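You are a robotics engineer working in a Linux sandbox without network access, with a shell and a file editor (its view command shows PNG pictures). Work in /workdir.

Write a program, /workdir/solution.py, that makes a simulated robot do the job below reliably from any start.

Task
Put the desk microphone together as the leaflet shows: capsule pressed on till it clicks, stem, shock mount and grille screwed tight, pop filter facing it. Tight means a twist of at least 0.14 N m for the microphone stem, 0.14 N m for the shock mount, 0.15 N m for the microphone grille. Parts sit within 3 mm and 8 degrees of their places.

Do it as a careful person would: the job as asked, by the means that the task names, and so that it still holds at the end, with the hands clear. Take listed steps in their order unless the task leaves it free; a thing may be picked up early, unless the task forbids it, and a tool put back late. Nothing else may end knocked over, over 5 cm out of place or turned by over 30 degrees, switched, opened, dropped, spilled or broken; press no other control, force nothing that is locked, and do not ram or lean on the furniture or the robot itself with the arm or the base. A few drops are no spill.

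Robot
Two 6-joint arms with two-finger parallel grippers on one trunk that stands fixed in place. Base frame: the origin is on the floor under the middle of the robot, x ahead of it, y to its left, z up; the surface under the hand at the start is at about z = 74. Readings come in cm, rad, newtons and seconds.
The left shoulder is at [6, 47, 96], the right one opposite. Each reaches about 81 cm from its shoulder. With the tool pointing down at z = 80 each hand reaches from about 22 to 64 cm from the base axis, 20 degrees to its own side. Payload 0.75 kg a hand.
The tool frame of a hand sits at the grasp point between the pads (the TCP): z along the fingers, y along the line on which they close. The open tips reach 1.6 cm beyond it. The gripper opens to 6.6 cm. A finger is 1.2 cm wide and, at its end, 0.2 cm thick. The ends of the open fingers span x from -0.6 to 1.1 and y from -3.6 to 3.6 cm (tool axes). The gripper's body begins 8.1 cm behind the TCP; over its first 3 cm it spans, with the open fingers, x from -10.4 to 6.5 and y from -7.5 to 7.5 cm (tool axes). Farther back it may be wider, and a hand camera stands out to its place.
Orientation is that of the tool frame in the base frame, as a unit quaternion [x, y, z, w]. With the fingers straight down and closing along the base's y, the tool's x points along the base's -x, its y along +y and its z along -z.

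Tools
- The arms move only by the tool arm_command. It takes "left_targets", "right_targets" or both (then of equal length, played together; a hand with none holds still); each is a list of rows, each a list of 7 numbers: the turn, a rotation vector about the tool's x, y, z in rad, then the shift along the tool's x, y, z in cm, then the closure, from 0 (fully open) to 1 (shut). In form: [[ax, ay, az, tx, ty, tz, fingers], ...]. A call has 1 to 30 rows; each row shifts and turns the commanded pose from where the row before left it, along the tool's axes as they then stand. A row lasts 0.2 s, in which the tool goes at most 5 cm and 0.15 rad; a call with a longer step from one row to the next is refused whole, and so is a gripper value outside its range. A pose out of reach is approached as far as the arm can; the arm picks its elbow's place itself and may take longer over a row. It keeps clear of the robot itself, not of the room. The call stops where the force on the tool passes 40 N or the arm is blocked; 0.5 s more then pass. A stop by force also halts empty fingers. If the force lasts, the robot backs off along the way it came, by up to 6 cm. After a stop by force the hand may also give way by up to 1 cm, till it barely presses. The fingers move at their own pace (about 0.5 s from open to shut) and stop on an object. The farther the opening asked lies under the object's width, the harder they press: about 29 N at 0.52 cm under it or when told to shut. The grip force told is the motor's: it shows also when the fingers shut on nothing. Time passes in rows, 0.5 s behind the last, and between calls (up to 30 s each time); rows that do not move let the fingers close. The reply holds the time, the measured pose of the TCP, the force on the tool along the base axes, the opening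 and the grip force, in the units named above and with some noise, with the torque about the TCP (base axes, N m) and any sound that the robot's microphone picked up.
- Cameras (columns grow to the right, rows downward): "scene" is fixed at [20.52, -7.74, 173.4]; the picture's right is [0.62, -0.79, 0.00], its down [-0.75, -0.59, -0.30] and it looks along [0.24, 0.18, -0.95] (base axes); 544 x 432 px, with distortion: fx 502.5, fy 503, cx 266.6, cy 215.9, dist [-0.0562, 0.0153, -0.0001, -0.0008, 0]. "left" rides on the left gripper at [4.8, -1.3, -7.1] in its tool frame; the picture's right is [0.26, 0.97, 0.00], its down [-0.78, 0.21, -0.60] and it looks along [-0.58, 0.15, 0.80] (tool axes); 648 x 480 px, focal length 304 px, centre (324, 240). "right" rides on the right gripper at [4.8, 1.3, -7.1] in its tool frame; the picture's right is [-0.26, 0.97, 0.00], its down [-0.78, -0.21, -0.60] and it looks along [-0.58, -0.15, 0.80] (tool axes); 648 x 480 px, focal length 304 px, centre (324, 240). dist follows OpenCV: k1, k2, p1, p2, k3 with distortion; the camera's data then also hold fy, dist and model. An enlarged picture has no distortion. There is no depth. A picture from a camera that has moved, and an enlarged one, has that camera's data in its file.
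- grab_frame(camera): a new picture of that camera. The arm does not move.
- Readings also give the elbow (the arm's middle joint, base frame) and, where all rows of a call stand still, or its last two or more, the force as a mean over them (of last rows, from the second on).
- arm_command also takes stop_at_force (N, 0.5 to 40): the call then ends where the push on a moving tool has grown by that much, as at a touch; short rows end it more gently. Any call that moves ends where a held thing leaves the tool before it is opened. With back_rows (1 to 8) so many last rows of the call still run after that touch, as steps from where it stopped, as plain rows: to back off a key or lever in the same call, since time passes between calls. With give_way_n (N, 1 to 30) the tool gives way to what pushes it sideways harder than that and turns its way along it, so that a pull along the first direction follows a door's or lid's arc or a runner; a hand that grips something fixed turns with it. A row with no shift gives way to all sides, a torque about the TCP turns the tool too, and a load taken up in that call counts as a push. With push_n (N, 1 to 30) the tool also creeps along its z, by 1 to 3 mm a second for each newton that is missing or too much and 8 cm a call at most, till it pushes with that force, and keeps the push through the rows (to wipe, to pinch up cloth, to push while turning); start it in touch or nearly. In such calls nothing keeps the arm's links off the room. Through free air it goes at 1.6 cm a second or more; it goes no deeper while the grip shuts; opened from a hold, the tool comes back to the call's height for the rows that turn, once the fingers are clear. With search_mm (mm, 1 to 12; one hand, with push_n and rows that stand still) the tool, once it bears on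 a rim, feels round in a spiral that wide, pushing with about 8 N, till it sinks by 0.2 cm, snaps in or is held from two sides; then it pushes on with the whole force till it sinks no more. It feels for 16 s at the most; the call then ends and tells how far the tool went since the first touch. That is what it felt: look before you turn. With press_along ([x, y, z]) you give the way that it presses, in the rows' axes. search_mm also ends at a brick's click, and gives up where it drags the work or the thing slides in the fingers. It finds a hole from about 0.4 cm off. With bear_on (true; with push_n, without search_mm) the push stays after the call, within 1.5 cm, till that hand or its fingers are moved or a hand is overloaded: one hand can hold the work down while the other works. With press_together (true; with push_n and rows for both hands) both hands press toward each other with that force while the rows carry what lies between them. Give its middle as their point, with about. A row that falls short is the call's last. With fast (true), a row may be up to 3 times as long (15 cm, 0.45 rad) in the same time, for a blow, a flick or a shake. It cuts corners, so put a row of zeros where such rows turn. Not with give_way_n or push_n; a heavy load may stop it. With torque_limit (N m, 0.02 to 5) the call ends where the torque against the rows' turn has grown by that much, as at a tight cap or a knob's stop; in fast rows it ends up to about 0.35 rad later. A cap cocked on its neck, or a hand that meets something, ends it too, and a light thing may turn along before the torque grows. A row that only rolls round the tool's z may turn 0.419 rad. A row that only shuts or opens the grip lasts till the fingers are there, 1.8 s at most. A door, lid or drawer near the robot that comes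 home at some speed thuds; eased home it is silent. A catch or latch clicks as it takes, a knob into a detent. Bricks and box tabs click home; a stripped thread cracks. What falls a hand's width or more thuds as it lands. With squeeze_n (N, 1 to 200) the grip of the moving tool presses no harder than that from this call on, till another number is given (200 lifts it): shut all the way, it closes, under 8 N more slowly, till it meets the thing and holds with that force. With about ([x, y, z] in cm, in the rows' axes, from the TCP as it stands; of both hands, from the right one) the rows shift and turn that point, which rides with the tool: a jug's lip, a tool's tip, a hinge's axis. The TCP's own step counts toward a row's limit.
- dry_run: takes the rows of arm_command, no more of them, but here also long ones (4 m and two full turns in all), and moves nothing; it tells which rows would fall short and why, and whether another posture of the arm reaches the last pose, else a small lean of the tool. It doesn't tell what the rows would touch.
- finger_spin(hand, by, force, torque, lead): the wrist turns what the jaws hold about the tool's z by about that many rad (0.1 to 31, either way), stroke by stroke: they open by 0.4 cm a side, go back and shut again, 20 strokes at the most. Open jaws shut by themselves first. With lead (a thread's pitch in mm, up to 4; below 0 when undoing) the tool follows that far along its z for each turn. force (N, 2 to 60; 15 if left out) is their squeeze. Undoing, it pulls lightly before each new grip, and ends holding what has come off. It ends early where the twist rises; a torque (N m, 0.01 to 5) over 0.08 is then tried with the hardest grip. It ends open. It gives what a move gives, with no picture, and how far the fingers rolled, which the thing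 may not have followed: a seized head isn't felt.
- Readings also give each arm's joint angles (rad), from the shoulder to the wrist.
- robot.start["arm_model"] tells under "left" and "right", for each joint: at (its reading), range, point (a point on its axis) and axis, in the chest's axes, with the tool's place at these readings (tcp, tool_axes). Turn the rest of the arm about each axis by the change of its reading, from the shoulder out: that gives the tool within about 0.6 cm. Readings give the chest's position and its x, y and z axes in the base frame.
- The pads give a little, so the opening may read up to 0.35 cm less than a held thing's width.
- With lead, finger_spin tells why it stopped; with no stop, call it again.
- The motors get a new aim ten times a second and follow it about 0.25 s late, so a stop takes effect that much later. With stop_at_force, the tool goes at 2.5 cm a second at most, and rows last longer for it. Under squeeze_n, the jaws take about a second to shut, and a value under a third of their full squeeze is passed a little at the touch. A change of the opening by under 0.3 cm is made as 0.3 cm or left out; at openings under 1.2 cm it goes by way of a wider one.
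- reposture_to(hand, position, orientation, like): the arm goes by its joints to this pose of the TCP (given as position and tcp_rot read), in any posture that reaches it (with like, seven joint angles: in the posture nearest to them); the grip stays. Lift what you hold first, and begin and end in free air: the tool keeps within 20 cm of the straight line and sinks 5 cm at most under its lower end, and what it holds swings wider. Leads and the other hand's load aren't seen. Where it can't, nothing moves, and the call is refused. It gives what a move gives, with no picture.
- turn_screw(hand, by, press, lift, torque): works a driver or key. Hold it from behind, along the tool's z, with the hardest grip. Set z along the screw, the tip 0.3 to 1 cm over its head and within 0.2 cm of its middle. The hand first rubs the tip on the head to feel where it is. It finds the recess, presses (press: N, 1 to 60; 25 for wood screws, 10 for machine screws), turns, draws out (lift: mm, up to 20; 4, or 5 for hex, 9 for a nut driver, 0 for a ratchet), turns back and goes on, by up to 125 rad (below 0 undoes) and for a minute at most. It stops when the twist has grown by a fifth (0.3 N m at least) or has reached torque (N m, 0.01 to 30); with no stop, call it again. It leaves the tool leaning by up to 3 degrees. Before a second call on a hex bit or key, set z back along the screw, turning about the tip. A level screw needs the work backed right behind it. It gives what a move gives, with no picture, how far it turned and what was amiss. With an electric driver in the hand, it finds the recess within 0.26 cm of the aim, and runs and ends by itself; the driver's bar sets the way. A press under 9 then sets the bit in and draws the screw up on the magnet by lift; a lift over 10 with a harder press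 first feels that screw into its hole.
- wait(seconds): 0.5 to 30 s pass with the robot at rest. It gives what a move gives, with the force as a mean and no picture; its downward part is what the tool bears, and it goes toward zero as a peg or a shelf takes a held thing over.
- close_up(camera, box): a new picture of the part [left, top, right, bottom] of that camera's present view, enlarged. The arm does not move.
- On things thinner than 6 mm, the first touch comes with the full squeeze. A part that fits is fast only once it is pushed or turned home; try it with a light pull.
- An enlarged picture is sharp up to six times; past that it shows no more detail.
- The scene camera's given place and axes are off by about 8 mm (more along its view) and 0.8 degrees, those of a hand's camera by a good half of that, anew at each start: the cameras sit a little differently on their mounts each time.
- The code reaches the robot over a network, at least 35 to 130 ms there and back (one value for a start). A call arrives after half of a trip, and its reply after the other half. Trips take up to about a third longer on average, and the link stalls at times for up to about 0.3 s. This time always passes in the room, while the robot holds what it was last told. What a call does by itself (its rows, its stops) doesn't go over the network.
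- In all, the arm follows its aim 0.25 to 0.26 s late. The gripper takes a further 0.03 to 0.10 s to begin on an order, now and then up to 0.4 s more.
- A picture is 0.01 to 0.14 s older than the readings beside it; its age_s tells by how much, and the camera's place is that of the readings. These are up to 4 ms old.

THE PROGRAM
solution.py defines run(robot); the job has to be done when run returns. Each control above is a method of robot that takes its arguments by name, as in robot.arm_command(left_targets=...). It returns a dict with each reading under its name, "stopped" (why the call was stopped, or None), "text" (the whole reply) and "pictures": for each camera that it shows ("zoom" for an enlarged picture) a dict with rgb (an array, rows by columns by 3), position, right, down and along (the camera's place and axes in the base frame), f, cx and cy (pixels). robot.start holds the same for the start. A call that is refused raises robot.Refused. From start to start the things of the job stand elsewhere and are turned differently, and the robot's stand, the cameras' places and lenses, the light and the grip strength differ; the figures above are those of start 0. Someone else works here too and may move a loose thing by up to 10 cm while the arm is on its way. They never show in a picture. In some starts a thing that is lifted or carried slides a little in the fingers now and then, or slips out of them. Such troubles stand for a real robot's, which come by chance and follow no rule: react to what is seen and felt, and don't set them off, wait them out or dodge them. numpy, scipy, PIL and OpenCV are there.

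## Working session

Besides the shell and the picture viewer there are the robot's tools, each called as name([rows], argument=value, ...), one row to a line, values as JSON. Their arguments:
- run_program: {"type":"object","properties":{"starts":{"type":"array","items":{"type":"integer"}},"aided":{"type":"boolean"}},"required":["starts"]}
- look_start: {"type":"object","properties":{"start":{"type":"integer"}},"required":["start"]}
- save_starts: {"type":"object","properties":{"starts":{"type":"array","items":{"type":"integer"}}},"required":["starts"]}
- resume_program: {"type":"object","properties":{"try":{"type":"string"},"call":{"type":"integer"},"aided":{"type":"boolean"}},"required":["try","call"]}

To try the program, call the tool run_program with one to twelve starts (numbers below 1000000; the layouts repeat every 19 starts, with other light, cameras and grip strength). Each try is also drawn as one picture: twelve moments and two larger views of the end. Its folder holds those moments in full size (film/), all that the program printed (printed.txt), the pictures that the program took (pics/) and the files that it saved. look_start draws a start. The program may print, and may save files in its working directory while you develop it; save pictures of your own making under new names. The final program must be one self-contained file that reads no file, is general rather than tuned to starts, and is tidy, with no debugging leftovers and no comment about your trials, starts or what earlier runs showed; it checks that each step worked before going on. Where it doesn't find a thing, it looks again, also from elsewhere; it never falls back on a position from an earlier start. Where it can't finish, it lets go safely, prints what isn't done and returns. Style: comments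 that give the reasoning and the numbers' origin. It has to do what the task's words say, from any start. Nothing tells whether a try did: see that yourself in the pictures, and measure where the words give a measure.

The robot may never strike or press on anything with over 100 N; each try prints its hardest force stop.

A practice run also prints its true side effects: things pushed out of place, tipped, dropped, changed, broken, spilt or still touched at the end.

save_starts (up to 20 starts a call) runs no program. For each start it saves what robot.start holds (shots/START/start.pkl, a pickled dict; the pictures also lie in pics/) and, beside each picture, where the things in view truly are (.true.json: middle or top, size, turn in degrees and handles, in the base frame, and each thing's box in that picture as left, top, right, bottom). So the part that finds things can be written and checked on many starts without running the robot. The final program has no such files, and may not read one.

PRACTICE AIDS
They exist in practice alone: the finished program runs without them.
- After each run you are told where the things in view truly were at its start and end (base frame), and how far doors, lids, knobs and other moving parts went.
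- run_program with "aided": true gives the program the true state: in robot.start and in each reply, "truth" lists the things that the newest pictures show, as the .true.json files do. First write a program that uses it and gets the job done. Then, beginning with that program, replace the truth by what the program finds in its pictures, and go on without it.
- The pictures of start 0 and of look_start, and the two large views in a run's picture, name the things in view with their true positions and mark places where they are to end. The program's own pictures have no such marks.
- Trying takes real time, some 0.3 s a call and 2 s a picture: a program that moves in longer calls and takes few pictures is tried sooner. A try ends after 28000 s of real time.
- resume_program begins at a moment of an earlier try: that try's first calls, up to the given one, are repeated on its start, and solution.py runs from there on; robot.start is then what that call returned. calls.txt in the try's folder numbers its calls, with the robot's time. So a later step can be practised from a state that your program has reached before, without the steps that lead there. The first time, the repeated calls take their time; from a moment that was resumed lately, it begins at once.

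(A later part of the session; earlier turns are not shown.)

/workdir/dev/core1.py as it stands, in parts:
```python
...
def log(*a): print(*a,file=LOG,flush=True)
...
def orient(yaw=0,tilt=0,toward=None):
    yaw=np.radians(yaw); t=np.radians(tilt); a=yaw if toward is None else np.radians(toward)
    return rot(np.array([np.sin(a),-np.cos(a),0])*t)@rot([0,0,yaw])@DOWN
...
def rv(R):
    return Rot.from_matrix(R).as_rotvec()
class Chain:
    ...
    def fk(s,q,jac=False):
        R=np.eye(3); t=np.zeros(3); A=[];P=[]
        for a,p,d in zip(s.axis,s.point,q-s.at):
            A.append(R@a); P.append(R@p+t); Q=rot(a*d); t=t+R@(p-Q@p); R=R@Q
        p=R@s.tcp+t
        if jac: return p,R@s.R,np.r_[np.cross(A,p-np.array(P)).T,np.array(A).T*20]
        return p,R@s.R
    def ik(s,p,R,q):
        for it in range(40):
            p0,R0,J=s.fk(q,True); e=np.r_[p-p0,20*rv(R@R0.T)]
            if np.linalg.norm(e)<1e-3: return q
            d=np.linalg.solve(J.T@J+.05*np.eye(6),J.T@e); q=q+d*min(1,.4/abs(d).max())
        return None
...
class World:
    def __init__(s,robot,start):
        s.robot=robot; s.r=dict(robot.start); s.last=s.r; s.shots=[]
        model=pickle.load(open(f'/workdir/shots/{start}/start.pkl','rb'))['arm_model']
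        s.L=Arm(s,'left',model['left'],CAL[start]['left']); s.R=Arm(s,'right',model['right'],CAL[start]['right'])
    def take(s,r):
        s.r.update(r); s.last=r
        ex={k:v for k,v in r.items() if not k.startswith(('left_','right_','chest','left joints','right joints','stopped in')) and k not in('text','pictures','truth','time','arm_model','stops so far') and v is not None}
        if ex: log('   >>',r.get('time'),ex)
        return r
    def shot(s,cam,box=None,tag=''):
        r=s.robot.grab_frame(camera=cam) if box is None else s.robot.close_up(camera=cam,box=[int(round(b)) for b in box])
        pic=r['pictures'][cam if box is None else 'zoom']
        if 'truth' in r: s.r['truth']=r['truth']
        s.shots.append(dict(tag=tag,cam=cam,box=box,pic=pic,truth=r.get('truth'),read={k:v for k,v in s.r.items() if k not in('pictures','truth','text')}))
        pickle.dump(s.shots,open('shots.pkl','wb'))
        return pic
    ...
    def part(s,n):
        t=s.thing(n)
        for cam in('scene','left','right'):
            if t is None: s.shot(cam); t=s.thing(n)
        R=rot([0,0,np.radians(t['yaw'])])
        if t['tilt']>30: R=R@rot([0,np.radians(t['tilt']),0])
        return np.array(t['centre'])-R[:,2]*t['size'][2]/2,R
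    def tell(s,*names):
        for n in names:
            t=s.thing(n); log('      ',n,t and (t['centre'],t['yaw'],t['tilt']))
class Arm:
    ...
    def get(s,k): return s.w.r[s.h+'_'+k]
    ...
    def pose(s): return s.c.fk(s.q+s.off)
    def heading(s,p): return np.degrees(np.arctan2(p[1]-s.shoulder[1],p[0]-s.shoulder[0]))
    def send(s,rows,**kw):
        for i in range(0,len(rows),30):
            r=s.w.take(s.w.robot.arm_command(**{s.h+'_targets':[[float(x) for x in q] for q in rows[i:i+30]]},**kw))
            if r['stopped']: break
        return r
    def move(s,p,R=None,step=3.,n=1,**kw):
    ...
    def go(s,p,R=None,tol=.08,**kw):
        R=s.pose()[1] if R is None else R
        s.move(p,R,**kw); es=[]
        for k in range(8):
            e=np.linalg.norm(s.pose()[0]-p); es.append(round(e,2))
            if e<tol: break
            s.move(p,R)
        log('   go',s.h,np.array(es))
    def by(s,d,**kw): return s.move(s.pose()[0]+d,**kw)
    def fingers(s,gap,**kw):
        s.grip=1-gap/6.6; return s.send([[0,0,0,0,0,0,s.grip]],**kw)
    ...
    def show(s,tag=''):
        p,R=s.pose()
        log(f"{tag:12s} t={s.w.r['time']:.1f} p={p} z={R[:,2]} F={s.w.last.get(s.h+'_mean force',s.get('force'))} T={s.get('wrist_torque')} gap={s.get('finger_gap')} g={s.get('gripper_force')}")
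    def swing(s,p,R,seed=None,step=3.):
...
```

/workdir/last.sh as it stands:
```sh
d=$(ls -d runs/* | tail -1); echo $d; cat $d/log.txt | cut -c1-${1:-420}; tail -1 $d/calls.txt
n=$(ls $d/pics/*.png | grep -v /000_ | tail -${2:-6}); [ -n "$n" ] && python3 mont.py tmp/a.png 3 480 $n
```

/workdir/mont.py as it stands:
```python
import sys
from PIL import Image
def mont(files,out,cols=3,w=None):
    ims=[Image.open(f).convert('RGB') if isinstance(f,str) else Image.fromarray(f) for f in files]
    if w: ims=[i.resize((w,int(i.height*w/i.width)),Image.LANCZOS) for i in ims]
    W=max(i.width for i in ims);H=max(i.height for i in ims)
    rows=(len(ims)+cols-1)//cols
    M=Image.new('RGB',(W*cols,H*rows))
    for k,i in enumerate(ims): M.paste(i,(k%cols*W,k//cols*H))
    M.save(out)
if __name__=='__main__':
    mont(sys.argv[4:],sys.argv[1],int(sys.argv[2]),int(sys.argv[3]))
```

```bash
cd /workdir; python3 - <<'E'
import pickle
S=pickle.load(open('runs/016_start1/shots.pkl','rb'))
for t in S[-1]['truth']: print(t)
print(S[-1]['read'].keys())
E
cat runs/016_start1/calls.txt | tail -12; ls runs/016_start1/film runs/014_start1/pics; python3 mont.py tmp/a.png 3 480 $(ls runs/014_start1/pics/*right.png | tail -4) $(ls runs/016_start1/pics/*right.png | tail -2)
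```

```text
{'name': 'microphone base', 'centre': [38.2, -7.3, 75.6], 'size': [11.0, 14.3, 3.2], 'yaw': 97.0, 'tilt': 0, 'foot_top_z': [74.0, 77.2]}
{'name': 'microphone body', 'centre': [62.6, -7.8, 78.6], 'size': [4.2, 4.2, 9.2], 'yaw': 104.0, 'tilt': 0, 'foot_top_z': [74.0, 83.1]}
{'name': 'foam windshield', 'centre': [41.4, -15.4, 76.8], 'size': [5.7, 5.7, 5.6], 'yaw': -94.0, 'tilt': 0, 'foot_top_z': [74.0, 79.6]}
{'name': 'pop filter post', 'centre': [52.8, -16.1, 81.0], 'size': [1.8, 1.8, 11.7], 'yaw': -76.0, 'tilt': 0, 'foot_top_z': [75.2, 86.9]}
{'name': 'pop filter', 'centre': [54.8, -24.3, 80.2], 'size': [8.0, 1.8, 10.0], 'yaw': -76.0, 'tilt': 0, 'foot_top_z': [75.2, 85.2]}
{'name': 'microphone stem', 'centre': [36.5, -7.5, 78.5], 'size': [2.7, 2.7, 4.6], 'yaw': -164.0, 'tilt': 0, 'foot_top_z': [76.2, 80.8]}
{'name': 'shock mount', 'centre': [67.9, 20.7, 76.2], 'size': [5.8, 5.8, 4.4], 'yaw': -75.0, 'tilt': 0, 'foot_top_z': [74.0, 78.4]}
{'name': 'microphone capsule', 'centre': [54.7, -4.5, 74.9], 'size': [2.1, 2.1, 1.8], 'yaw': -64.0, 'tilt': 0, 'foot_top_z': [74.0, 75.8]}
{'name': 'microphone grille', 'centre': [41.7, 11.9, 76.2], 'size': [4.2, 4.2, 4.4], 'yaw': -143.0, 'tilt': 0, 'foot_top_z': [74.0, 78.4]}
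{'name': 'peg board', 'centre': [54.0, -20.9, 75.2], 'size': [16.0, 6.0, 2.5], 'yaw': -76.0, 'tilt': 0, 'foot_top_z': [74.0, 76.5]}
{'name': 'red sign letter', 'centre': [47.5, 26.0, 77.6], 'size': [4.8, 2.4, 7.2], 'yaw': -98.0, 'tilt': 0, 'foot_top_z': [74.0, 81.2]}
{'name': 'pink sign letter', 'centre': [48.0, 35.5, 77.6], 'size': [4.8, 2.4, 7.2], 'yaw': -75.0, 'tilt': 0, 'foot_top_z': [74.0, 81.2]}
{'name': 'purple sign letter', 'centre': [47.5, 45.0, 77.6], 'size': [4.8, 2.4, 7.2], 'yaw': -102.0, 'tilt': 0, 'foot_top_z': [74.0, 81.2]}
{'name': 'microphone leaflet', 'centre': [78.4, -13.7, 87.3], 'size': [42.0, 19.3, 26.5], 'yaw': -95.0, 'tilt': 0, 'foot_top_z': [74.0, 100.5]}
{'name': 'orange sign letter', 'centre': [48.0, 54.5, 77.6], 'size': [4.8, 2.4, 7.2], 'yaw': 80.0, 'tilt': 0, 'foot_top_z': [74.0, 81.2]}
dict_keys(['stopped', 'time', 'left_position', 'left_tcp_rot', 'left_force', 'left_wrist_torque', 'left_finger_gap', 'left_gripper_force', 'left_joint angles', 'left_elbow', 'right_position', 'right_tcp_rot', 'right_force', 'right_wrist_torque', 'right_finger_gap', 'right_gripper_force', 'right_joint angles', 'right_elbow', 'chest position', 'chest axes', 'taken', 'arm_model', "right joints allow a turn about the tool's z of", 'left_mean force', 'right_mean force', 'fingers rolled', 'strokes'])
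92 179.3 s grab_frame
93 206.7 s finger_spin
94 206.8 s grab_frame
95 206.8 s grab_frame
96 207.6 s arm_command
97 208.3 s arm_command
98 209.1 s arm_command
99 210.1 s arm_command
100 260.4 s finger_spin
101 260.5 s grab_frame
102 310.9 s finger_spin
103 311.0 s grab_frame
runs/014_start1/pics:
064_right.json
064_right.png
066_scene.json
066_scene.png
080_right.json
080_right.png
087_right.json
087_right.png
089_right.json
089_right.png
101_right.json
101_right.png
105_right.json
105_right.png

runs/016_start1/film:
00_113s.png
01_125s.png
02_125s.png
03_152s.png
04_179s.png
05_179s.png
06_207s.png
07_207s.png
08_260s.png
09_311s.png
10_311s.png
11_311s.png
```

View /workdir/tmp/a.png

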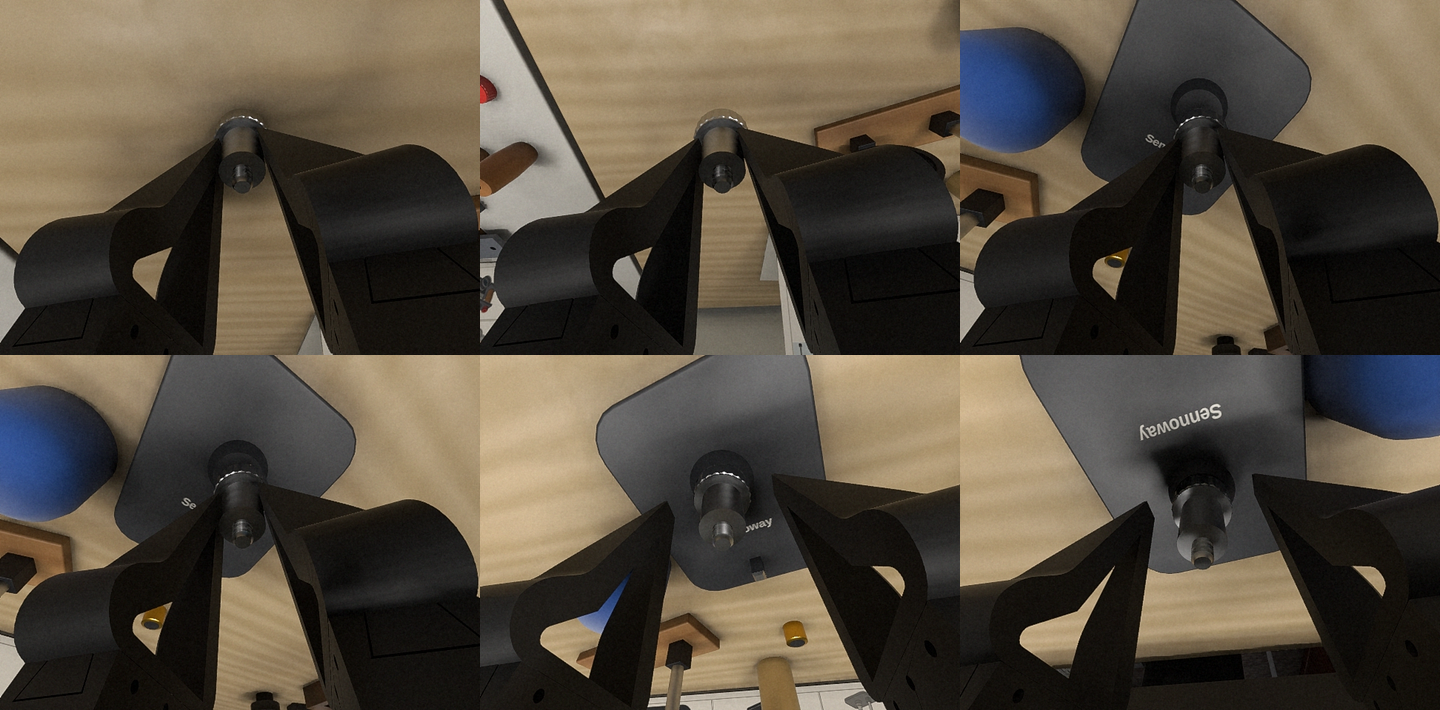

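```bash
cd /workdir; cat > dev/exp1.py <<'E'
def run(robot):
    w=World(robot,1); L,R=w.L,w.R; R.grip=1-4.9/6.6; w.shot('right')
    so,sQ=w.part('stem'); G=orient(50); R.by([0,0,5]); R.move(so+[0,0,7],G); R.fingers(2)
    for dz in(.4,.9):
      for x in(-1.2,-.9,-.6,-.3,0,.6,.9,1.2,1.5):
        so,sQ=w.part('stem'); R.go(so+[0,0,4.6+1.6-dz]-G[:,0]*x,G,tol=.1); p=R.pose()[0]; R.fingers(0); log(dz,x,G.T@(so+[0,0,4.6]-p),G.T@(so+[0,0,4.6]-R.pose()[0]),R.get('finger_gap')); R.fingers(2)
E
cat dev/core1.py dev/exp1.py > solution.py
```

```text
(no output)
```

resume_program(try="016_start1", call=103, aided=true)

```text
start 1: the program ran to its end; ended at 410 s after 115 calls; force stops 0; side effects: none; picture: runs/017_start1/film.png
truly, at the start (base frame, cm): microphone base middle [43.3, -2.9, 75.6], turned 86.0 degrees; microphone body middle [62.6, -7.8, 78.6], turned 104.0 degrees; foam windshield middle [41.4, -15.4, 76.8], turned -94.0 degrees; pop filter post middle [52.8, -16.1, 81.0], turned -76.0 degrees; pop filter middle [54.8, -24.3, 80.2], turned -76.0 degrees; microphone stem middle [48.9, 17.6, 75.2], turned 83.0 degrees; shock mount middle [67.9, 20.7, 76.2], turned -75.0 degrees; microphone capsule middle [54.7, -4.5, 74.9], turned -64.0 degrees; microphone grille middle [41.7, 11.9, 76.2], turned -143.0 degrees; peg board middle [54.0, -20.9, 75.2], turned -76.0 degrees; red sign letter middle [47.5, 26.0, 77.6], turned -98.0 degrees
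truly, at the end (base frame, cm): microphone base middle [38.1, -7.0, 75.6], turned 96.0 degrees; microphone body middle [62.6, -7.8, 78.6], turned 104.0 degrees; foam windshield middle [41.4, -15.4, 76.8], turned -94.0 degrees; pop filter post middle [52.8, -16.1, 81.0], turned -76.0 degrees; pop filter middle [54.8, -24.3, 80.2], turned -76.0 degrees; microphone stem middle [36.4, -7.2, 78.5], turned -166.0 degrees; shock mount middle [67.9, 20.7, 76.2], turned -75.0 degrees; microphone capsule middle [54.7, -4.5, 74.9], turned -64.0 degrees; microphone grille middle [41.7, 11.9, 76.2], turned -143.0 degrees; peg board middle [54.0, -20.9, 75.2], turned -76.0 degrees; red sign letter middle [47.5, 26.0, 77.6], turned -98.0 degrees; pink sign letter middle [48.0, 35.5, 77.6], turned -75.0 degrees; purple sign letter middle [47.5, 45.0, 77.6], turned -102.0 degrees; microphone leaflet middle [78.4, -13.7, 87.3], turned -95.0 degrees; orange sign letter middle [48.0, 54.5, 77.6], turned 80.0 degrees
```

```bash
cd /workdir; sh last.sh 200 1
```

```text
runs/017_start1
   go right [0.26 0.21 0.21 0.1  0.11 0.11 0.13 0.2 ]
0.4 -1.2 [-1.25 -0.01  1.16] [-1.24 -0.01  1.19] 0.0
   go right [0.2  0.09]
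0.4 -0.9 [-0.93 -0.01  1.29] [-0.95 -0.01  1.24] 0.0
   go right [0.18 0.09]
0.4 -0.6 [-0.6  -0.06  1.27] [-0.53 -0.05  1.27] 0.0
   go right [0.17 0.12 0.16 0.18 0.2  0.07]
0.4 -0.3 [-0.34  0.03  1.15] [-0.37 -0.    1.24] 0.0
   go right [0.43 0.13 0.25 0.15 0.19 0.14 0.12 0.11]
0.4 0 [ 0.06 -0.03  1.24] [ 0.05 -0.    1.26] 0.63
   go right [0.42 0.13 0.14 0.08]
0.4 0.6 [ 0.62 -0.07  1.18] [0.59 0.01 1.16] 0.63
   go right [0.15 0.12 0.08]
0.4 0.9 [ 0.89 -0.03  1.12] [ 0.86 -0.    1.16] 0.63
   go right [0.18 0.18 0.08]
0.4 1.2 [1.14 0.03 1.15] [1.11 0.08 1.15] 0.63
   go right [0.11 0.22 0.12 0.05]
0.4 1.5 [ 1.49 -0.04  1.17] [1.41 0.03 1.19] 0.0
   go right [0.33 0.13 0.13 0.14 0.15 0.23 0.09]
0.9 -1.2 [-1.22 -0.01  0.79] [-1.22 -0.06  0.78] 0.0
   go right [0.16 0.05]
0.9 -0.9 [-0.86  0.01  0.67] [-0.72  0.01  0.7 ] 0.0
   go right [0.16 0.1  0.06]
0.9 -0.6 [-0.65  0.03  0.69] [-0.68 -0.03  0.7 ] 0.0
   go right [0.07]
0.9 -0.3 [-0.29 -0.01  0.77] [-0.23  0.06  0.71] 0.63
   go right [0.14 0.08]
0.9 0 [0.06 0.   0.65] [0.04 0.01 0.49] 1.78
   go right [0.14 0.17 0.19 0.18 0.07]
0.9 0.6 [0.57 0.07 0.71] [0.58 0.03 0.72] 0.63
   go right [0.29 0.03]
0.9 0.9 [ 0.89 -0.03  0.7 ] [0.91 0.01 0.7 ] 0.63
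   go right [0.22 0.17 0.19 0.36 0.33 0.33 0.38 0.12]
0.9 1.2 [1.13 0.05 0.73] [1.17 0.08 0.73] 0.59
   go right [0.13 0.06]
0.9 1.5 [1.56 0.   0.68] [1.57 0.   0.67] 0.0
218 410.4 s arm_command
```

```bash
cd /workdir; cat > dev/help1.py <<'E'
def pick(A,p,G,gap,up=16,back=4,**kw):
    A.swing(p-G[:,2]*back+UP*(up-back),G); A.fingers(gap); A.move(p-G[:,2]*back,G); A.go(p,G,tol=.15); A.fingers(0,**kw); A.show('grip')
def stage(w,A,name,h,gap,lean,dest,**kw):
    o,Q=w.part(name); G=orient(A.heading(o),lean); pick(A,o+UP*h-G[:,0]*.4,G,gap,**kw); A.by([0,0,14]); w.shot(A.h); w.tell(name)
    G=orient(A.heading(dest),lean); p=np.array([*dest,74+h])-G[:,0]*.4; A.swing(p+UP*14,G); A.move(p+UP*1.2,G); A.move(p-UP*.6,G,step=.3,stop_at_force=4); A.show('down'); A.fingers(gap); A.by(-G[:,2]*4); A.by([0,0,12]); w.shot(A.h); w.tell(name)
def over(w,R,name,top,G,up=.5,d=(0,0,0),lift=None):
    p=R.pose()[0]; o,Q=w.part(name); rel=p-o; z=lift or top[2]+rel[2]+4; R.move([p[0],p[1],z]); R.swing(np.r_[top[:2],z],G); w.shot('right')
    for k in range(2):
        o,Q=w.part(name); R.go(R.pose()[0]+top+d+UP*up-o,G,tol=.1); w.tell(name)
    log('target',top); w.shot('right')
E
cat > dev/exp1.py <<'E'
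def run(robot):
    w=World(robot,1); L,R=w.L,w.R; R.grip=1-4.9/6.6; w.shot('right')
    R.by([0,0,15]); R.swing([30,-35,105],orient(20))
    stage(w,L,'mount',3.3,6.6,32,[30,6]); L.swing([28,28,105],orient(-30))
    o,Q=w.part('mount'); G=orient(60); pick(R,o+UP*3.3,G,6.6); w.shot('right'); w.tell('mount')
    so,sQ=w.part('stem'); G=orient(50); over(w,R,'mount',so+UP*4.6,G)
    R.by(-UP*2,step=.3,stop_at_force=5); R.show('down'); w.tell('mount','stem'); w.shot('right')
E
cat dev/core1.py dev/help1.py dev/exp1.py > solution.py
```

```text
(no output)
```

resume_program(try="016_start1", call=103, aided=true)

```text
start 1: the program crashed; ended at 346 s after 23 calls; force stops 0; side effects: none; picture: runs/018_start1/film.png
truly, at the start (base frame, cm): microphone base middle [43.3, -2.9, 75.6], turned 86.0 degrees; microphone body middle [62.6, -7.8, 78.6], turned 104.0 degrees; foam windshield middle [41.4, -15.4, 76.8], turned -94.0 degrees; pop filter post middle [52.8, -16.1, 81.0], turned -76.0 degrees; pop filter middle [54.8, -24.3, 80.2], turned -76.0 degrees; microphone stem middle [48.9, 17.6, 75.2], turned 83.0 degrees; shock mount middle [67.9, 20.7, 76.2], turned -75.0 degrees; microphone capsule middle [54.7, -4.5, 74.9], turned -64.0 degrees; microphone grille middle [41.7, 11.9, 76.2], turned -143.0 degrees; peg board middle [54.0, -20.9, 75.2], turned -76.0 degrees; red sign letter middle [47.5, 26.0, 77.6], turned -98.0 degrees
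truly, at the end (base frame, cm): microphone base middle [38.2, -7.3, 75.6], turned 97.0 degrees; microphone body middle [62.6, -7.8, 78.6], turned 104.0 degrees; foam windshield middle [41.4, -15.4, 76.8], turned -94.0 degrees; pop filter post middle [52.8, -16.1, 81.0], turned -76.0 degrees; pop filter middle [54.8, -24.3, 80.2], turned -76.0 degrees; microphone stem middle [36.5, -7.5, 78.5], turned -164.0 degrees; shock mount middle [28.9, 6.6, 76.2], turned -128.0 degrees; microphone capsule middle [54.7, -4.5, 74.9], turned -64.0 degrees; microphone grille middle [41.7, 11.9, 76.2], turned -143.0 degrees; red sign letter middle [47.5, 26.0, 77.6], turned -98.0 degrees; pink sign letter middle [48.0, 35.5, 77.6], turned -75.0 degrees; purple sign letter middle [47.5, 45.0, 77.6], turned -102.0 degrees; peg board middle [54.0, -20.9, 75.2], turned -76.0 degrees; orange sign letter middle [48.0, 54.5, 77.6], turned 80.0 degrees
Traceback (most recent call last):
  File "solution.py", line 128, in run
    o,Q=w.part('mount'); G=orient(60); pick(R,o+UP*3.3,G,6.6); w.shot('right'); w.tell('mount')
                                       ~~~~^^^^^^^^^^^^^^^^^^
  File "solution.py", line 115, in pick
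    A.swing(p-G[:,2]*back+UP*(up-back),G); A.fingers(gap); A.move(p-G[:,2]*back,G); A.go(p,G,tol=.15); A.fingers(0,**kw); A.show('grip')
    ~~~~~~~^^^^^^^^^^^^^^^^^^^^^^^^^^^^^^
  File "solution.py", line 109, in swing
    q1=s.c.ik(np.asarray(p,float),R,g if seed is None else seed)-s.off; log('   swing',q0,q1)
       ~~~~~~~~~~~~~~~~~~~~~~~~~~~~~~~~~~~~~~~~~~~~~~~~~~~~~~~~~^~~~~~
TypeError: unsupported operand type(s) for -: 'NoneType' and 'float'
```

```bash
cd /workdir; sh last.sh 200 6
```

```text
runs/018_start1
   swing [ 0.89  0.54  1.21  0.06  1.41 -2.36] [ 0.44 -0.31  1.93  0.07  1.53  0.07]
   at [ 0.42 -0.33  1.93  0.09  1.52  0.04]
   swing [ 0.74 -0.26  1.87 -0.06  1.47  0.1 ] [ 0.44  0.77  0.93 -0.08  0.86 -0.07]
   at [ 0.44  0.76  0.93 -0.07  0.87 -0.07]
   go left [1.07 1.33 0.51 0.21 0.21 0.15]
grip         t=330.7 p=[68.22 20.6  77.64] z=[ 0.49 -0.2  -0.85] F=[0.44, 0.17, -0.23] T=[-0.07, -0.07, 0.02] gap=5.23 g=33.2
       mount ([66.7, 20.5, 90.0], -91.0, 0)
   swing [ 0.44  0.87  0.78 -0.07  0.9  -0.07] [ 1.08  0.2   1.93 -0.08  0.43 -0.07]
   at [ 1.09  0.2   1.91 -0.17  0.43  0.  ]
   >> 340.2 {'stopped': "stopped in row 10 (left hand): the force on the tool changed by as much as was asked; the commanded pose now lies on the row's line, as far along as the tool got"}
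down         t=340.2 p=[30.1   5.62 77.47] z=[ 0.27 -0.46 -0.85] F=[0.0, -0.3, 1.5] T=[-0.02, -0.01, 0.0] gap=5.23 g=32.8
       mount ([28.9, 6.6, 76.2], -128.0, 0)
   swing [ 1.08  0.1   2.01 -0.05  0.45 -0.1 ] [ 0.75 -0.23  1.85 -0.08  1.49  0.12]
   at [ 0.75 -0.24  1.86 -0.07  1.48  0.12]
126 346.2 s arm_command
```

View /workdir/tmp/a.png

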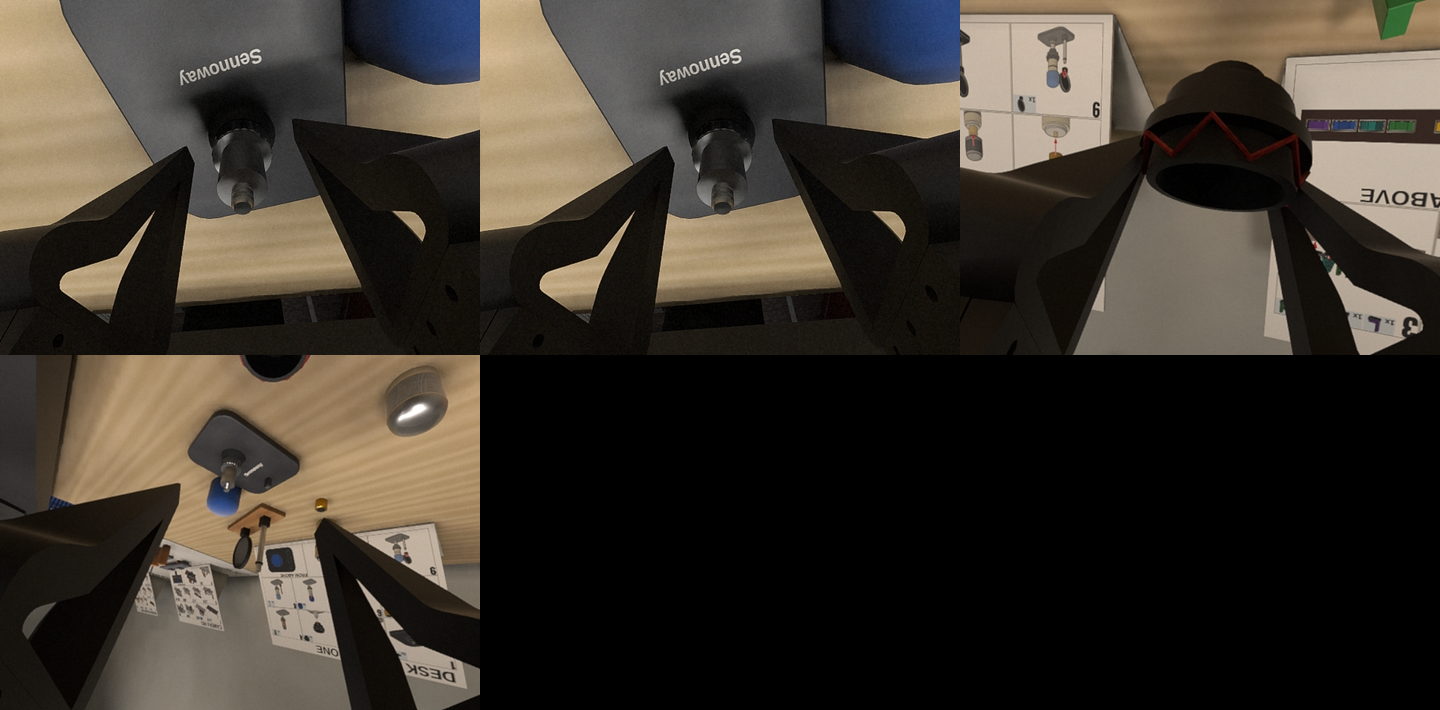

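```bash
cd /workdir; cat > dev/exp1.py <<'E'
def run(robot):
    w=World(robot,1); L,R=w.L,w.R
    o,Q=w.part('mount'); G=orient(60); R.swing([30,-10,95],G); pick(R,o+UP*3.3,G,6.6,up=8); w.shot('right'); w.tell('mount')
    so,sQ=w.part('stem'); G=orient(50); over(w,R,'mount',so+UP*4.6,G,lift=86)
    R.by(-UP*2,step=.3,stop_at_force=5); R.show('down'); w.tell('mount','stem'); w.shot('right')
E
cat dev/core1.py dev/help1.py dev/exp1.py > solution.py
```

```text
(no output)
```

resume_program(try="018_start1", call=126, aided=true)

```text
start 1: the program ran to its end; ended at 374 s after 30 calls; force stops 0; side effects: mic mount is still touched; picture: runs/019_start1/film.png
truly, at the start (base frame, cm): microphone base middle [43.3, -2.9, 75.6], turned 86.0 degrees; microphone body middle [62.6, -7.8, 78.6], turned 104.0 degrees; foam windshield middle [41.4, -15.4, 76.8], turned -94.0 degrees; pop filter post middle [52.8, -16.1, 81.0], turned -76.0 degrees; pop filter middle [54.8, -24.3, 80.2], turned -76.0 degrees; microphone stem middle [48.9, 17.6, 75.2], turned 83.0 degrees; shock mount middle [67.9, 20.7, 76.2], turned -75.0 degrees; microphone capsule middle [54.7, -4.5, 74.9], turned -64.0 degrees; microphone grille middle [41.7, 11.9, 76.2], turned -143.0 degrees; peg board middle [54.0, -20.9, 75.2], turned -76.0 degrees; red sign letter middle [47.5, 26.0, 77.6], turned -98.0 degrees
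truly, at the end (base frame, cm): microphone base middle [38.2, -7.3, 75.6], turned 97.0 degrees; microphone body middle [62.6, -7.8, 78.6], turned 104.0 degrees; foam windshield middle [41.4, -15.4, 76.8], turned -94.0 degrees; pop filter post middle [52.8, -16.1, 81.0], turned -76.0 degrees; pop filter middle [54.8, -24.3, 80.2], turned -76.0 degrees; microphone stem middle [36.5, -7.5, 78.5], turned -164.0 degrees; shock mount middle [36.3, -7.9, 83.1], turned -139.0 degrees; microphone capsule middle [54.7, -4.5, 74.9], turned -64.0 degrees; microphone grille middle [41.7, 11.9, 76.2], turned -143.0 degrees; peg board middle [54.0, -20.9, 75.2], turned -76.0 degrees; red sign letter middle [47.5, 26.0, 77.6], turned -98.0 degrees; pink sign letter middle [48.0, 35.5, 77.6], turned -75.0 degrees; purple sign letter middle [47.5, 45.0, 77.6], turned -102.0 degrees; microphone leaflet middle [78.4, -13.7, 87.3], turned -95.0 degrees; orange sign letter middle [48.0, 54.5, 77.6], turned 80.0 degrees
```

```bash
cd /workdir; sh last.sh 200 3
```

```text
runs/019_start1
   swing [ 0.41 -0.33  1.94  0.09  1.53  0.04] [ 0.97  0.31  1.52  0.07  1.32 -0.09]
   at [ 0.97  0.31  1.53  0.06  1.33 -0.08]
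   swing [ 0.97  0.31  1.53  0.06  1.33 -0.08] [1.14 0.98 0.66 0.07 1.51 0.08]
   at [1.14 1.   0.63 0.06 1.52 0.07]
   go right [1.36 1.79 0.42 0.17 0.25 0.47 0.08]
grip         t=360.4 p=[28.88  6.63 77.34] z=[ 0.    0.01 -1.  ] F=[0.95, 1.29, 3.2] T=[-0.04, 0.03, 0.01] gap=5.48 g=33.2
       mount ([28.9, 6.7, 76.2], -128.0, 1)
   swing [1.14 0.97 0.68 0.07 1.51 0.08] [0.89 0.6  1.35 0.07 1.2  0.  ]
   at [0.89 0.6  1.33 0.08 1.21 0.  ]
   go right [0.54 0.3  0.3  0.23 0.11 0.14 0.18 0.18]
       mount ([36.6, -7.4, 83.6], -138.0, 0)
   go right [0.1  0.07]
       mount ([36.5, -7.6, 83.5], -139.0, 0)
target [36.5 -7.5 80.8]
   >> 373.8 {'stopped': "stopped in row 4 (right hand): the force on the tool changed by as much as was asked; the commanded pose now lies on the row's line, as far along as the tool got"}
down         t=373.8 p=[36.47 -7.8  84.17] z=[-0.01 -0.01 -1.  ] F=[-2.2, -2.7, -0.4] T=[0.09, -0.05, -0.02] gap=5.48 g=32.9
       mount ([36.3, -7.9, 83.1], -139.0, 1)
       stem ([36.5, -7.5, 78.5], -164.0, 0)
156 373.8 s grab_frame
```

View /workdir/tmp/a.png

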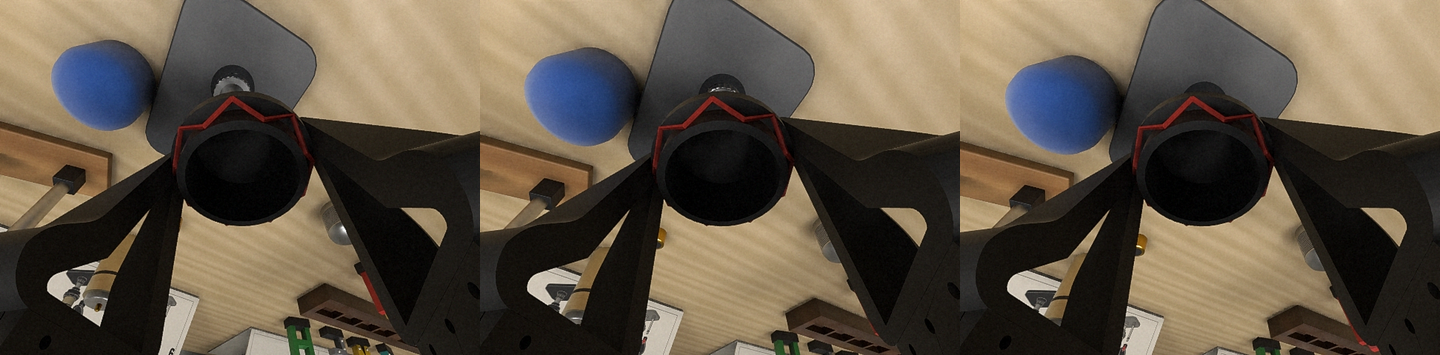

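```bash
cd /workdir; cat > dev/exp2.py <<'E'
def run(robot):
    w=World(robot,1); L,R=w.L,w.R; A=R; c=A.c
    L.move([25,35,108],orient(-30))
    q=c.ik(np.array([36,-12,92.]),orient(50),A.q); p,G=c.fk(q)
    w.take(robot.reposture_to(hand='right',position=[float(x) for x in p],orientation=[float(x) for x in Rot.from_matrix(G).as_quat()]))
    data=[]; rng=np.random.default_rng(0)
    def step(d,n=1,still=0):
        nonlocal q
        rows=[]
        for k in range(n):
            a=c.fk(q); q=q+d/n; b=c.fk(q); rows.append([*rv(a[1].T@b[1]),*(a[1].T@(b[0]-a[0])),0])
        A.send(rows+[[0]*7]*still); data.append((w.r['time'],q.copy(),A.q,n,still,np.array(w.r['right_force'])))
    for k in range(3): step(np.zeros(6))
    for sg in(1,-1,1):
        for k in range(24): step(sg*np.array([1,2,2,1,1,1])*1e-3)
        for k in range(2): step(np.zeros(6))
    for k in range(60): step(rng.normal(0,.015,6))
    for k in range(30): step(rng.normal(0,.03,6),n=4); step(np.zeros(6))
    pickle.dump(data,open('id.pkl','wb'))
E
cat dev/core1.py dev/exp2.py > solution.py
```

```text
(no output)
```

run_program(starts=[1], aided=true)

```text
start 1: the program ran to its end; ended at 175 s after 203 calls; force stops 3, the hardest at 50 N; side effects: mic base is still touched; picture: runs/020_start1/film.png
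truly, at the start (base frame, cm): microphone base middle [43.3, -2.9, 75.6], turned 86.0 degrees; microphone body middle [62.6, -7.8, 78.6], turned 104.0 degrees; foam windshield middle [41.4, -15.4, 76.8], turned -94.0 degrees; pop filter post middle [52.8, -16.1, 81.0], turned -76.0 degrees; pop filter middle [54.8, -24.3, 80.2], turned -76.0 degrees; microphone stem middle [48.9, 17.6, 75.2], turned 83.0 degrees; shock mount middle [67.9, 20.7, 76.2], turned -75.0 degrees; microphone capsule middle [54.7, -4.5, 74.9], turned -64.0 degrees; microphone grille middle [41.7, 11.9, 76.2], turned -143.0 degrees; peg board middle [54.0, -20.9, 75.2], turned -76.0 degrees; red sign letter middle [47.5, 26.0, 77.6], turned -98.0 degrees
truly, at the end (base frame, cm): microphone base middle [43.3, -3.0, 75.6], turned 87.0 degrees; microphone body middle [62.6, -7.8, 78.6], turned 104.0 degrees; foam windshield middle [43.2, -14.8, 76.8], turned -95.0 degrees; pop filter post middle [52.8, -16.1, 81.0], turned -76.0 degrees; pop filter middle [54.8, -24.3, 80.2], turned -76.0 degrees; microphone stem middle [48.9, 17.6, 75.2], turned 83.0 degrees; shock mount middle [67.9, 20.7, 76.2], turned -75.0 degrees; microphone capsule middle [54.7, -4.5, 74.9], turned -64.0 degrees; microphone grille middle [41.7, 11.9, 76.2], turned -143.0 degrees; peg board middle [54.0, -20.9, 75.2], turned -76.0 degrees; red sign letter middle [47.5, 26.0, 77.6], turned -98.0 degrees; pink sign letter middle [48.0, 35.5, 77.6], turned -75.0 degrees; purple sign letter middle [47.5, 45.0, 77.6], turned -102.0 degrees; microphone leaflet middle [78.4, -13.7, 87.3], turned -95.0 degrees; orange sign letter middle [48.0, 54.5, 77.6], turned 80.0 degrees; green sign letter middle [68.5, 30.0, 77.6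], turned 105.0 degrees
```

```bash
cd /workdir; python3 -c "import matplotlib" ; d=$(ls -d runs/* | tail -1); cat $d/log.txt | cut -c1-200| head; python3 - <<E
import pickle,numpy as np
np.set_printoptions(suppress=True,linewidth=200,precision=1)
D=pickle.load(open('$d/id.pkl','rb'))
q0=D[0][1]
for i,(t,c,m,n,s,F) in enumerate(D[:81]): print(i,(c-q0)[:2]*1e3,(c-m)*1e3,F)
E
```

```text
   >> 138.5 {'stopped': 'stopped in row 4 (right hand): the force on the tool passed its limit at 42 N (the readings are from after the stop); the commanded pose is now the measured one'}
   >> 148.8 {'stopped': 'stopped in row 3 (right hand): the force on the tool passed its limit at 50 N (the readings are from after the stop); the commanded pose is now the measured one'}
   >> 161.8 {'stopped': 'stopped in row 4 (right hand): the force on the tool passed its limit at 42 N (the readings are from after the stop); the commanded pose is now the measured one'}
0 [0. 0.] [  1.3  -4.1 -14.5  -0.2  -1.1  -4. ] [-1.5 -2.1  0.4]
1 [0. 0.] [  1.3  -4.5 -13.6  -0.2  -1.6  -3.9] [-1.  -0.8  0.3]
2 [0. 0.] [  1.2  -4.7 -13.2  -0.2  -1.8  -4.1] [-1.  -1.8 -0.2]
3 [1. 2.] [  0.6  -0.9 -13.4   0.6   4.1  -2.8] [-0.9 -1.1  0.9]
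4 [2. 4.] [  1.3  -4.  -10.2   1.8   4.5  -2.2] [-1.  -1.3  1. ]
5 [3. 6.] [ 2.6 -2.7 -8.1 -0.9  3.4  0.3] [ 0.1 -1.8 -0.1]
6 [4. 8.] [ 2.6 -6.6 -6.   0.4  1.1 -1.6] [-0.6 -1.3 -0.1]
7 [ 5. 10.] [ 3.1 -4.9 -5.5  0.5  2.2 -0.8] [0.5 0.1 0.1]
8 [ 6. 12.] [ 2.7 -2.7 -8.9 -1.4  7.4 -3. ] [0.4 0.2 0.4]
9 [ 7. 14.] [ 3.3 -6.5 -5.1 -0.1  3.5 -2.5] [ 0.3 -0.4  0.1]
10 [ 8. 16.] [ 3.5 -4.5 -3.5  0.9  4.8 -2.2] [ 0.3 -0.3  1.1]
11 [ 9. 18.] [ 3.  -4.5 -3.4  2.   5.2 -0.1] [0.7 0.3 0.5]
12 [10. 20.] [ 4.2 -5.2 -3.6  2.4  0.4  1.3] [0.6 0.7 0.9]
13 [11. 22.] [ 4.8 -4.1 -3.1  0.6  2.8  1.1] [0.6 0.5 0.3]
14 [12. 24.] [ 4.9 -4.1 -2.3  1.6  2.5  1.1] [ 0.3 -0.4  0.2]
15 [13. 26.] [ 5.2 -3.5 -4.9  2.6  5.2 -1.2] [-0.1 -0.1  0.8]
16 [14. 28.] [ 3.8 -5.5 -2.6  2.7  3.7 -2.3] [-0.2  0.   0.4]
17 [15. 30.] [ 4.3 -4.  -2.2  2.7  4.8 -1.5] [0.8 0.4 1. ]
18 [16. 32.] [ 4.1 -7.5 -1.9  1.1 -1.3 -2.6] [-0.7 -0.9  0.6]
19 [17. 34.] [ 5.  -6.2 -1.6  0.3 -1.5 -1.1] [0.  0.1 2. ]
20 [18. 36.] [ 4.7 -9.6 -0.9  1.5 -2.8  1.3] [-1.  -1.7  0. ]
21 [19. 38.] [ 2.  -8.8  0.6  4.1 -0.9  0.6] [-0.3  0.1  1.2]
22 [20. 40.] [ 3.5 -8.   1.9 -0.4  0.2  3.2] [0.5 0.  0.7]
23 [21. 42.] [  4.9 -10.4   4.5  -0.1  -1.5   5.7] [-0.1  0.2  0.7]
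24 [22. 44.] [ 3.6 -9.   2.2  2.5 -0.8  2.1] [0.  0.1 0. ]
25 [23. 46.] [ 3.2 -7.9 -0.2  3.4  1.   1.8] [-0.1 -0.5  1.1]
26 [24. 48.] [ 3.3 -5.9 -4.6  3.5  2.2  4.1] [ 0.9 -0.6  0.4]
27 [24. 48.] [ 3.2 -5.9 -5.1  3.5  2.6  3.9] [-0.3  0.2  0.2]
28 [24. 48.] [ 2.7 -7.4 -3.4  4.4 -0.1  3.1] [0.7 0.  1.4]
29 [23. 46.] [ 1.7 -9.5 -5.5  3.4 -0.9  2.1] [-2.2 -1.9  0.7]
30 [22. 44.] [  1.  -10.6  -8.8  -2.3  -1.7   1.2] [-1.9 -1.6  0.7]
31 [21. 42.] [ -0.1 -13.1 -10.1  -3.2  -2.9   1.9] [-0.4 -0.8  1. ]
32 [20. 40.] [ -1.2 -15.6  -6.4  -4.3  -4.6   0.8] [-0.8 -1.5 -0.6]
33 [19. 38.] [ -2.  -17.5  -6.9   0.3  -5.3  -2. ] [ 0.1 -0.6  0.1]
34 [18. 36.] [ -2.9 -19.6  -8.3  -0.5  -6.9  -0.3] [ 0.9 -1.4  0.1]
35 [17. 34.] [ -3.3 -20.8 -10.8  -1.6  -3.5  -1.4] [ 0.  -0.6 -1.1]
36 [16. 32.] [ -2.6 -23.  -11.8  -2.3  -5.4  -0.8] [-0.5 -0.1 -0.3]
37 [15. 30.] [  1.3 -24.6 -11.9  -2.9  -4.3   2.9] [-0.5  0.6  0.1]
38 [14. 28.] [  0.4 -26.  -13.    1.6  -5.   -1.7] [ 0.2  0.3 -0.2]
39 [13. 26.] [ -1.2 -29.5  -6.5  -0.5  -5.9  -1.2] [-0.2  0.2 -0.6]
40 [12. 24.] [ -1.9 -30.4  -7.4  -1.7  -0.   -1.8] [ 1.7  1.5 -0.9]
41 [11. 22.] [ -2.5 -32.1  -1.7  -2.6  -9.1  -2.4] [ 0.6  0.  -0.4]
42 [10. 20.] [ -3.  -32.5  -3.5  -2.9  -1.2  -3.2] [ 1.5  2.7 -0.4]
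43 [ 9. 18.] [ -2.8 -34.7  -4.9  -3.8  -2.6  -3. ] [ 1.3  1.3 -1.5]
44 [ 8. 16.] [ -3.3 -30.1  -8.6  -4.1   2.3  -4.5] [ 2.5  2.5 -1.3]
45 [ 7. 14.] [ -1.4 -31.4 -10.3  -4.9   0.3  -2.7] [-0.6  0.4 -0.9]
46 [ 6. 12.] [ -2.7 -29.3 -11.1  -4.3   2.2  -4.6] [ 1.9  2.3 -0.3]
47 [ 5. 10.] [ -2.4 -29.9 -13.3  -6.2   2.5  -4. ] [ 0.6  0.6 -0.6]
48 [4. 8.] [ -3.7 -31.6 -12.7   0.4  -0.2  -3.4] [ 0.3  0.3 -1.1]
49 [3. 6.] [ -3.3 -29.8 -13.4  -0.7  -1.9  -3. ] [ 1.3  0.9 -0.9]
50 [2. 4.] [ -5.4 -29.9 -14.4   0.9  -0.3  -5.9] [ 1.7  0.7 -1.1]
51 [1. 2.] [ -3.5 -31.6 -13.7   0.1  -4.3  -4. ] [ 1.1  0.1 -1.1]
52 [0. 0.] [ -4.7 -33.5  -8.1   0.7  -4.9  -4. ] [-0.6  0.8 -1. ]
53 [0. 0.] [ -4.1 -33.6  -7.1   0.7  -5.7  -3.4] [ 0.8  1.3 -0.1]
54 [0. 0.] [ -3.3 -32.   -8.7  -0.3  -3.2  -4.1] [ 0.2  1.4 -1.6]
55 [1. 2.] [ -2.  -29.3  -5.6   0.6   0.5  -0.9] [ 1.9  2.4 -1.1]
56 [2. 4.] [ -1.5 -27.3  -5.4   1.6   3.3  -0.4] [ 1.3  3.4 -0.4]
57 [3. 6.] [ -0.2 -23.5  -6.6   2.6   5.8   0.8] [ 1.7  1.5 -0.2]
58 [4. 8.] [  1.6 -21.7  -9.1  -1.8   5.    4.4] [0.9 1.3 0. ]
59 [ 5. 10.] [  2.1 -19.7  -8.7   0.2   4.9   2.8] [ 1.5  2.2 -0.3]
60 [ 6. 12.] [  2.4 -17.4  -9.4   0.2   6.5   0.8] [1.4 0.3 0.1]
61 [ 7. 14.] [  4.  -16.3  -8.   -2.2   1.7   3.5] [ 0.5  0.1 -0.4]
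62 [ 8. 16.] [  3.3 -14.5  -5.6   0.5   1.8   0.4] [0.5 0.8 0.1]
63 [ 9. 18.] [  3.4 -11.3  -8.9   2.5   4.2   0.2] [ 0.1  0.  -0.7]
64 [10. 20.] [ 1.5 -9.5 -6.7  3.3  5.1 -1.7] [0.4 0.9 0.1]
65 [11. 22.] [ 3.2 -8.  -3.9 -1.3  3.9  0.1] [-0.4 -0.3  1.7]
66 [12. 24.] [ 3.7 -4.7 -7.8  0.7  6.8  0.3] [1.  0.8 0.7]
67 [13. 26.] [ 4.4 -7.3 -5.9  1.   1.8  1.2] [-1.7 -0.7  0.9]
68 [14. 28.] [ 3.7 -7.5 -4.4  2.   1.1  0.5] [0.4 1.1 1.1]
69 [15. 30.] [ 5.6 -6.7 -3.1 -2.6  2.   2.4] [-0.9 -0.4  0.9]
70 [16. 32.] [ 3.1 -6.8 -3.3  0.1  2.  -0.6] [ 0.3 -0.6  1.1]
71 [17. 34.] [ 3.3 -4.6 -2.7  1.   4.2 -0.4] [-0.8  0.6  1.3]
72 [18. 36.] [ 1.4 -6.  -4.2  2.   3.3 -2.2] [-0.1 -0.6 -0.6]
73 [19. 38.] [ 2.8 -5.  -4.7  2.2  1.5 -0.5] [0.9 0.2 0.2]
74 [20. 40.] [ 3.2 -3.4 -4.   0.2  3.1 -0.9] [0.1 0.2 0.6]
75 [21. 42.] [ 5.1 -6.7 -1.3 -0.4  0.7  1.5] [-0.1 -0.2  1.7]
76 [22. 44.] [ 2.2 -8.4  0.3  2.1  0.5 -1.8] [ 0.2 -0.6 -0.4]
77 [23. 46.] [ 2.1 -6.2 -0.6  2.1  2.5 -1.6] [ 0.2 -0.7  1.5]
78 [24. 48.] [ 1.3 -5.8 -0.4  2.9  2.4 -2.3] [ 0.1 -0.4  0.4]
79 [24. 48.] [ 1.1 -5.8 -1.   2.9  3.1 -2.4] [0.4 0.4 1.2]
80 [24. 48.] [ 1.1 -5.5 -1.9  2.9  3.7 -2.4] [ 0.   0.4 -0.2]Traceback (most recent call last):
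  File "<string>", line 1, in <module>
    import matplotlib
ModuleNotFoundError: No module named 'matplotlib'
```

```bash
cd /workdir; python3 - <<E
import pickle,numpy as np
np.set_printoptions(suppress=True,linewidth=200,precision=1)
D=pickle.load(open('runs/020_start1/id.pkl','rb'))
D=[d for d in D if d[0]<135]
C=np.array([d[1] for d in D]);M=np.array([d[2] for d in D]); N=np.array([d[3] for d in D])
E=(C-M)*1e3; dM=np.diff(M,axis=0)*1e3; dC=np.diff(C,axis=0)*1e3
print(len(D))
for j in range(6):
    for n in(1,4):
        for sg in(1,-1):
            k=np.where((dM[:,j]*sg>5)&(dC[:,j]*sg>5)&(N[1:]==n)&(np.arange(len(dM))>80))[0]+1
            print(j,n,sg,len(k),E[k,j].mean().round(1),E[k,j].std().round(1),end=' | ')
    print()
k=np.where(abs(dC).sum(1)==0)[0]; print(dM[k])
E
cat > dev/exp2.py <<'E'
def run(robot):
    w=World(robot,1); data=[]; rng=np.random.default_rng(0)
    for A,B,s in((w.R,w.L,1),(w.L,w.R,-1)):
        c=A.c; B.swing([25,35*s,108],orient(-30*s))
        for P,lean in(((36,-12,92),0),((30,-35,95),0),((45,-38,92),0),((55,-30,94),0),((33,0,93),0),((55,-5,95),30),((60,-15,95),30),((45,-20,108),0),((40,-25,100),30)):
            P=np.array(P)*[1,s,1]; q=c.ik(P,orient(A.heading(P),lean),A.q); p,G=c.fk(q)
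            w.take(robot.reposture_to(hand=A.h,position=[float(x) for x in p],orientation=[float(x) for x in Rot.from_matrix(G).as_quat()],like=[float(x) for x in np.insert(q,2,0)]))
            q0=q.copy(); sg=rng.choice([-1,1],6)
            for k in range(6):
                sg=-sg; d=q0+sg*.025-q; rows=[]
                for i in range(3):
                    a=c.fk(q); q=q+d/3; b=c.fk(q); rows.append([*rv(a[1].T@b[1]),*(a[1].T@(b[0]-a[0])),0])
                A.send(rows); data.append((A.h,q.copy(),A.q,sg.copy()))
    pickle.dump((data,robot.start['arm_model']),open('id.pkl','wb'))
E
cat dev/core1.py dev/exp2.py | sed "s#model=pickle.load(open(f'/workdir/shots/{start}/start.pkl','rb'))\['arm_model'\]#model=robot.start['arm_model']#" > solution.py
```

```text
163
0 1 1 21 2.5 2.1 | 0 1 -1 15 -1.5 2.4 | 0 4 1 4 4.8 1.3 | 0 4 -1 6 -6.3 10.6 | 
1 1 1 16 -6.4 2.2 | 1 1 -1 3 -36.3 0.9 | 1 4 1 5 1.3 9.2 | 1 4 -1 1 -38.6 0.0 | 
2 1 1 14 -3.2 4.7 | 2 1 -1 18 -12.3 3.8 | 2 4 1 1 -5.4 0.0 | 2 4 -1 7 -16.6 2.8 | 
3 1 1 14 3.6 2.7 | 3 1 -1 23 -3.6 2.7 | 3 4 1 5 1.3 3.4 | 3 4 -1 4 -6.2 2.2 | 
4 1 1 10 3.9 3.0 | 4 1 -1 21 -4.6 3.6 | 4 4 1 5 4.8 4.9 | 4 4 -1 5 -3.3 2.6 | 
5 1 1 18 2.9 3.0 | 5 1 -1 13 -2.4 2.8 | 5 4 1 4 3.0 3.8 | 5 4 -1 2 4.2 0.4 | 
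[[-0.   0.3 -0.9 -0.   0.6 -0. ]
 [ 0.1  0.2 -0.4  0.   0.2  0.1]
 [ 0.2 -0.1  0.5  0.  -0.4  0.2]
 [ 0.4  1.6 -1.7 -0.9  2.8  0.8]
 [-0.6  0.1 -0.9 -0.   0.8 -0.6]
 [-0.8 -1.6  1.6  1.  -2.6  0.7]
 [ 0.2  0.1  0.6  0.  -0.7  0.1]
 [ 0.  -0.3  0.9  0.  -0.6  0. ]
 [ 0.2  1.4  0.9 -4.2 -0.2  1. ]
 [ 0.2  0.1 -1.   0.1  0.9  0. ]
 [-0.1  0.4 -0.8  0.   0.4 -0.1]
 [ 1.1  0.2 -0.1 -3.1 -0.6  1.1]
 [ 0.1  0.3 -1.4  0.2  1.1 -0.3]
 [-0.2 -0.4 -0.4  0.1  0.7 -0.4]
 [-1.1 -1.3  1.2  3.8 -2.6 -2.8]
 [-0.6 -0.  -0.2  2.  -1.2 -1.6]
 [ 0.6  2.1 -2.  -0.8  2.7  0.7]
 [-0.2  0.2 -0.4  0.   0.2 -0.2]
 [-0.8  0.4 -0.2  1.2  1.3 -1.5]]
```

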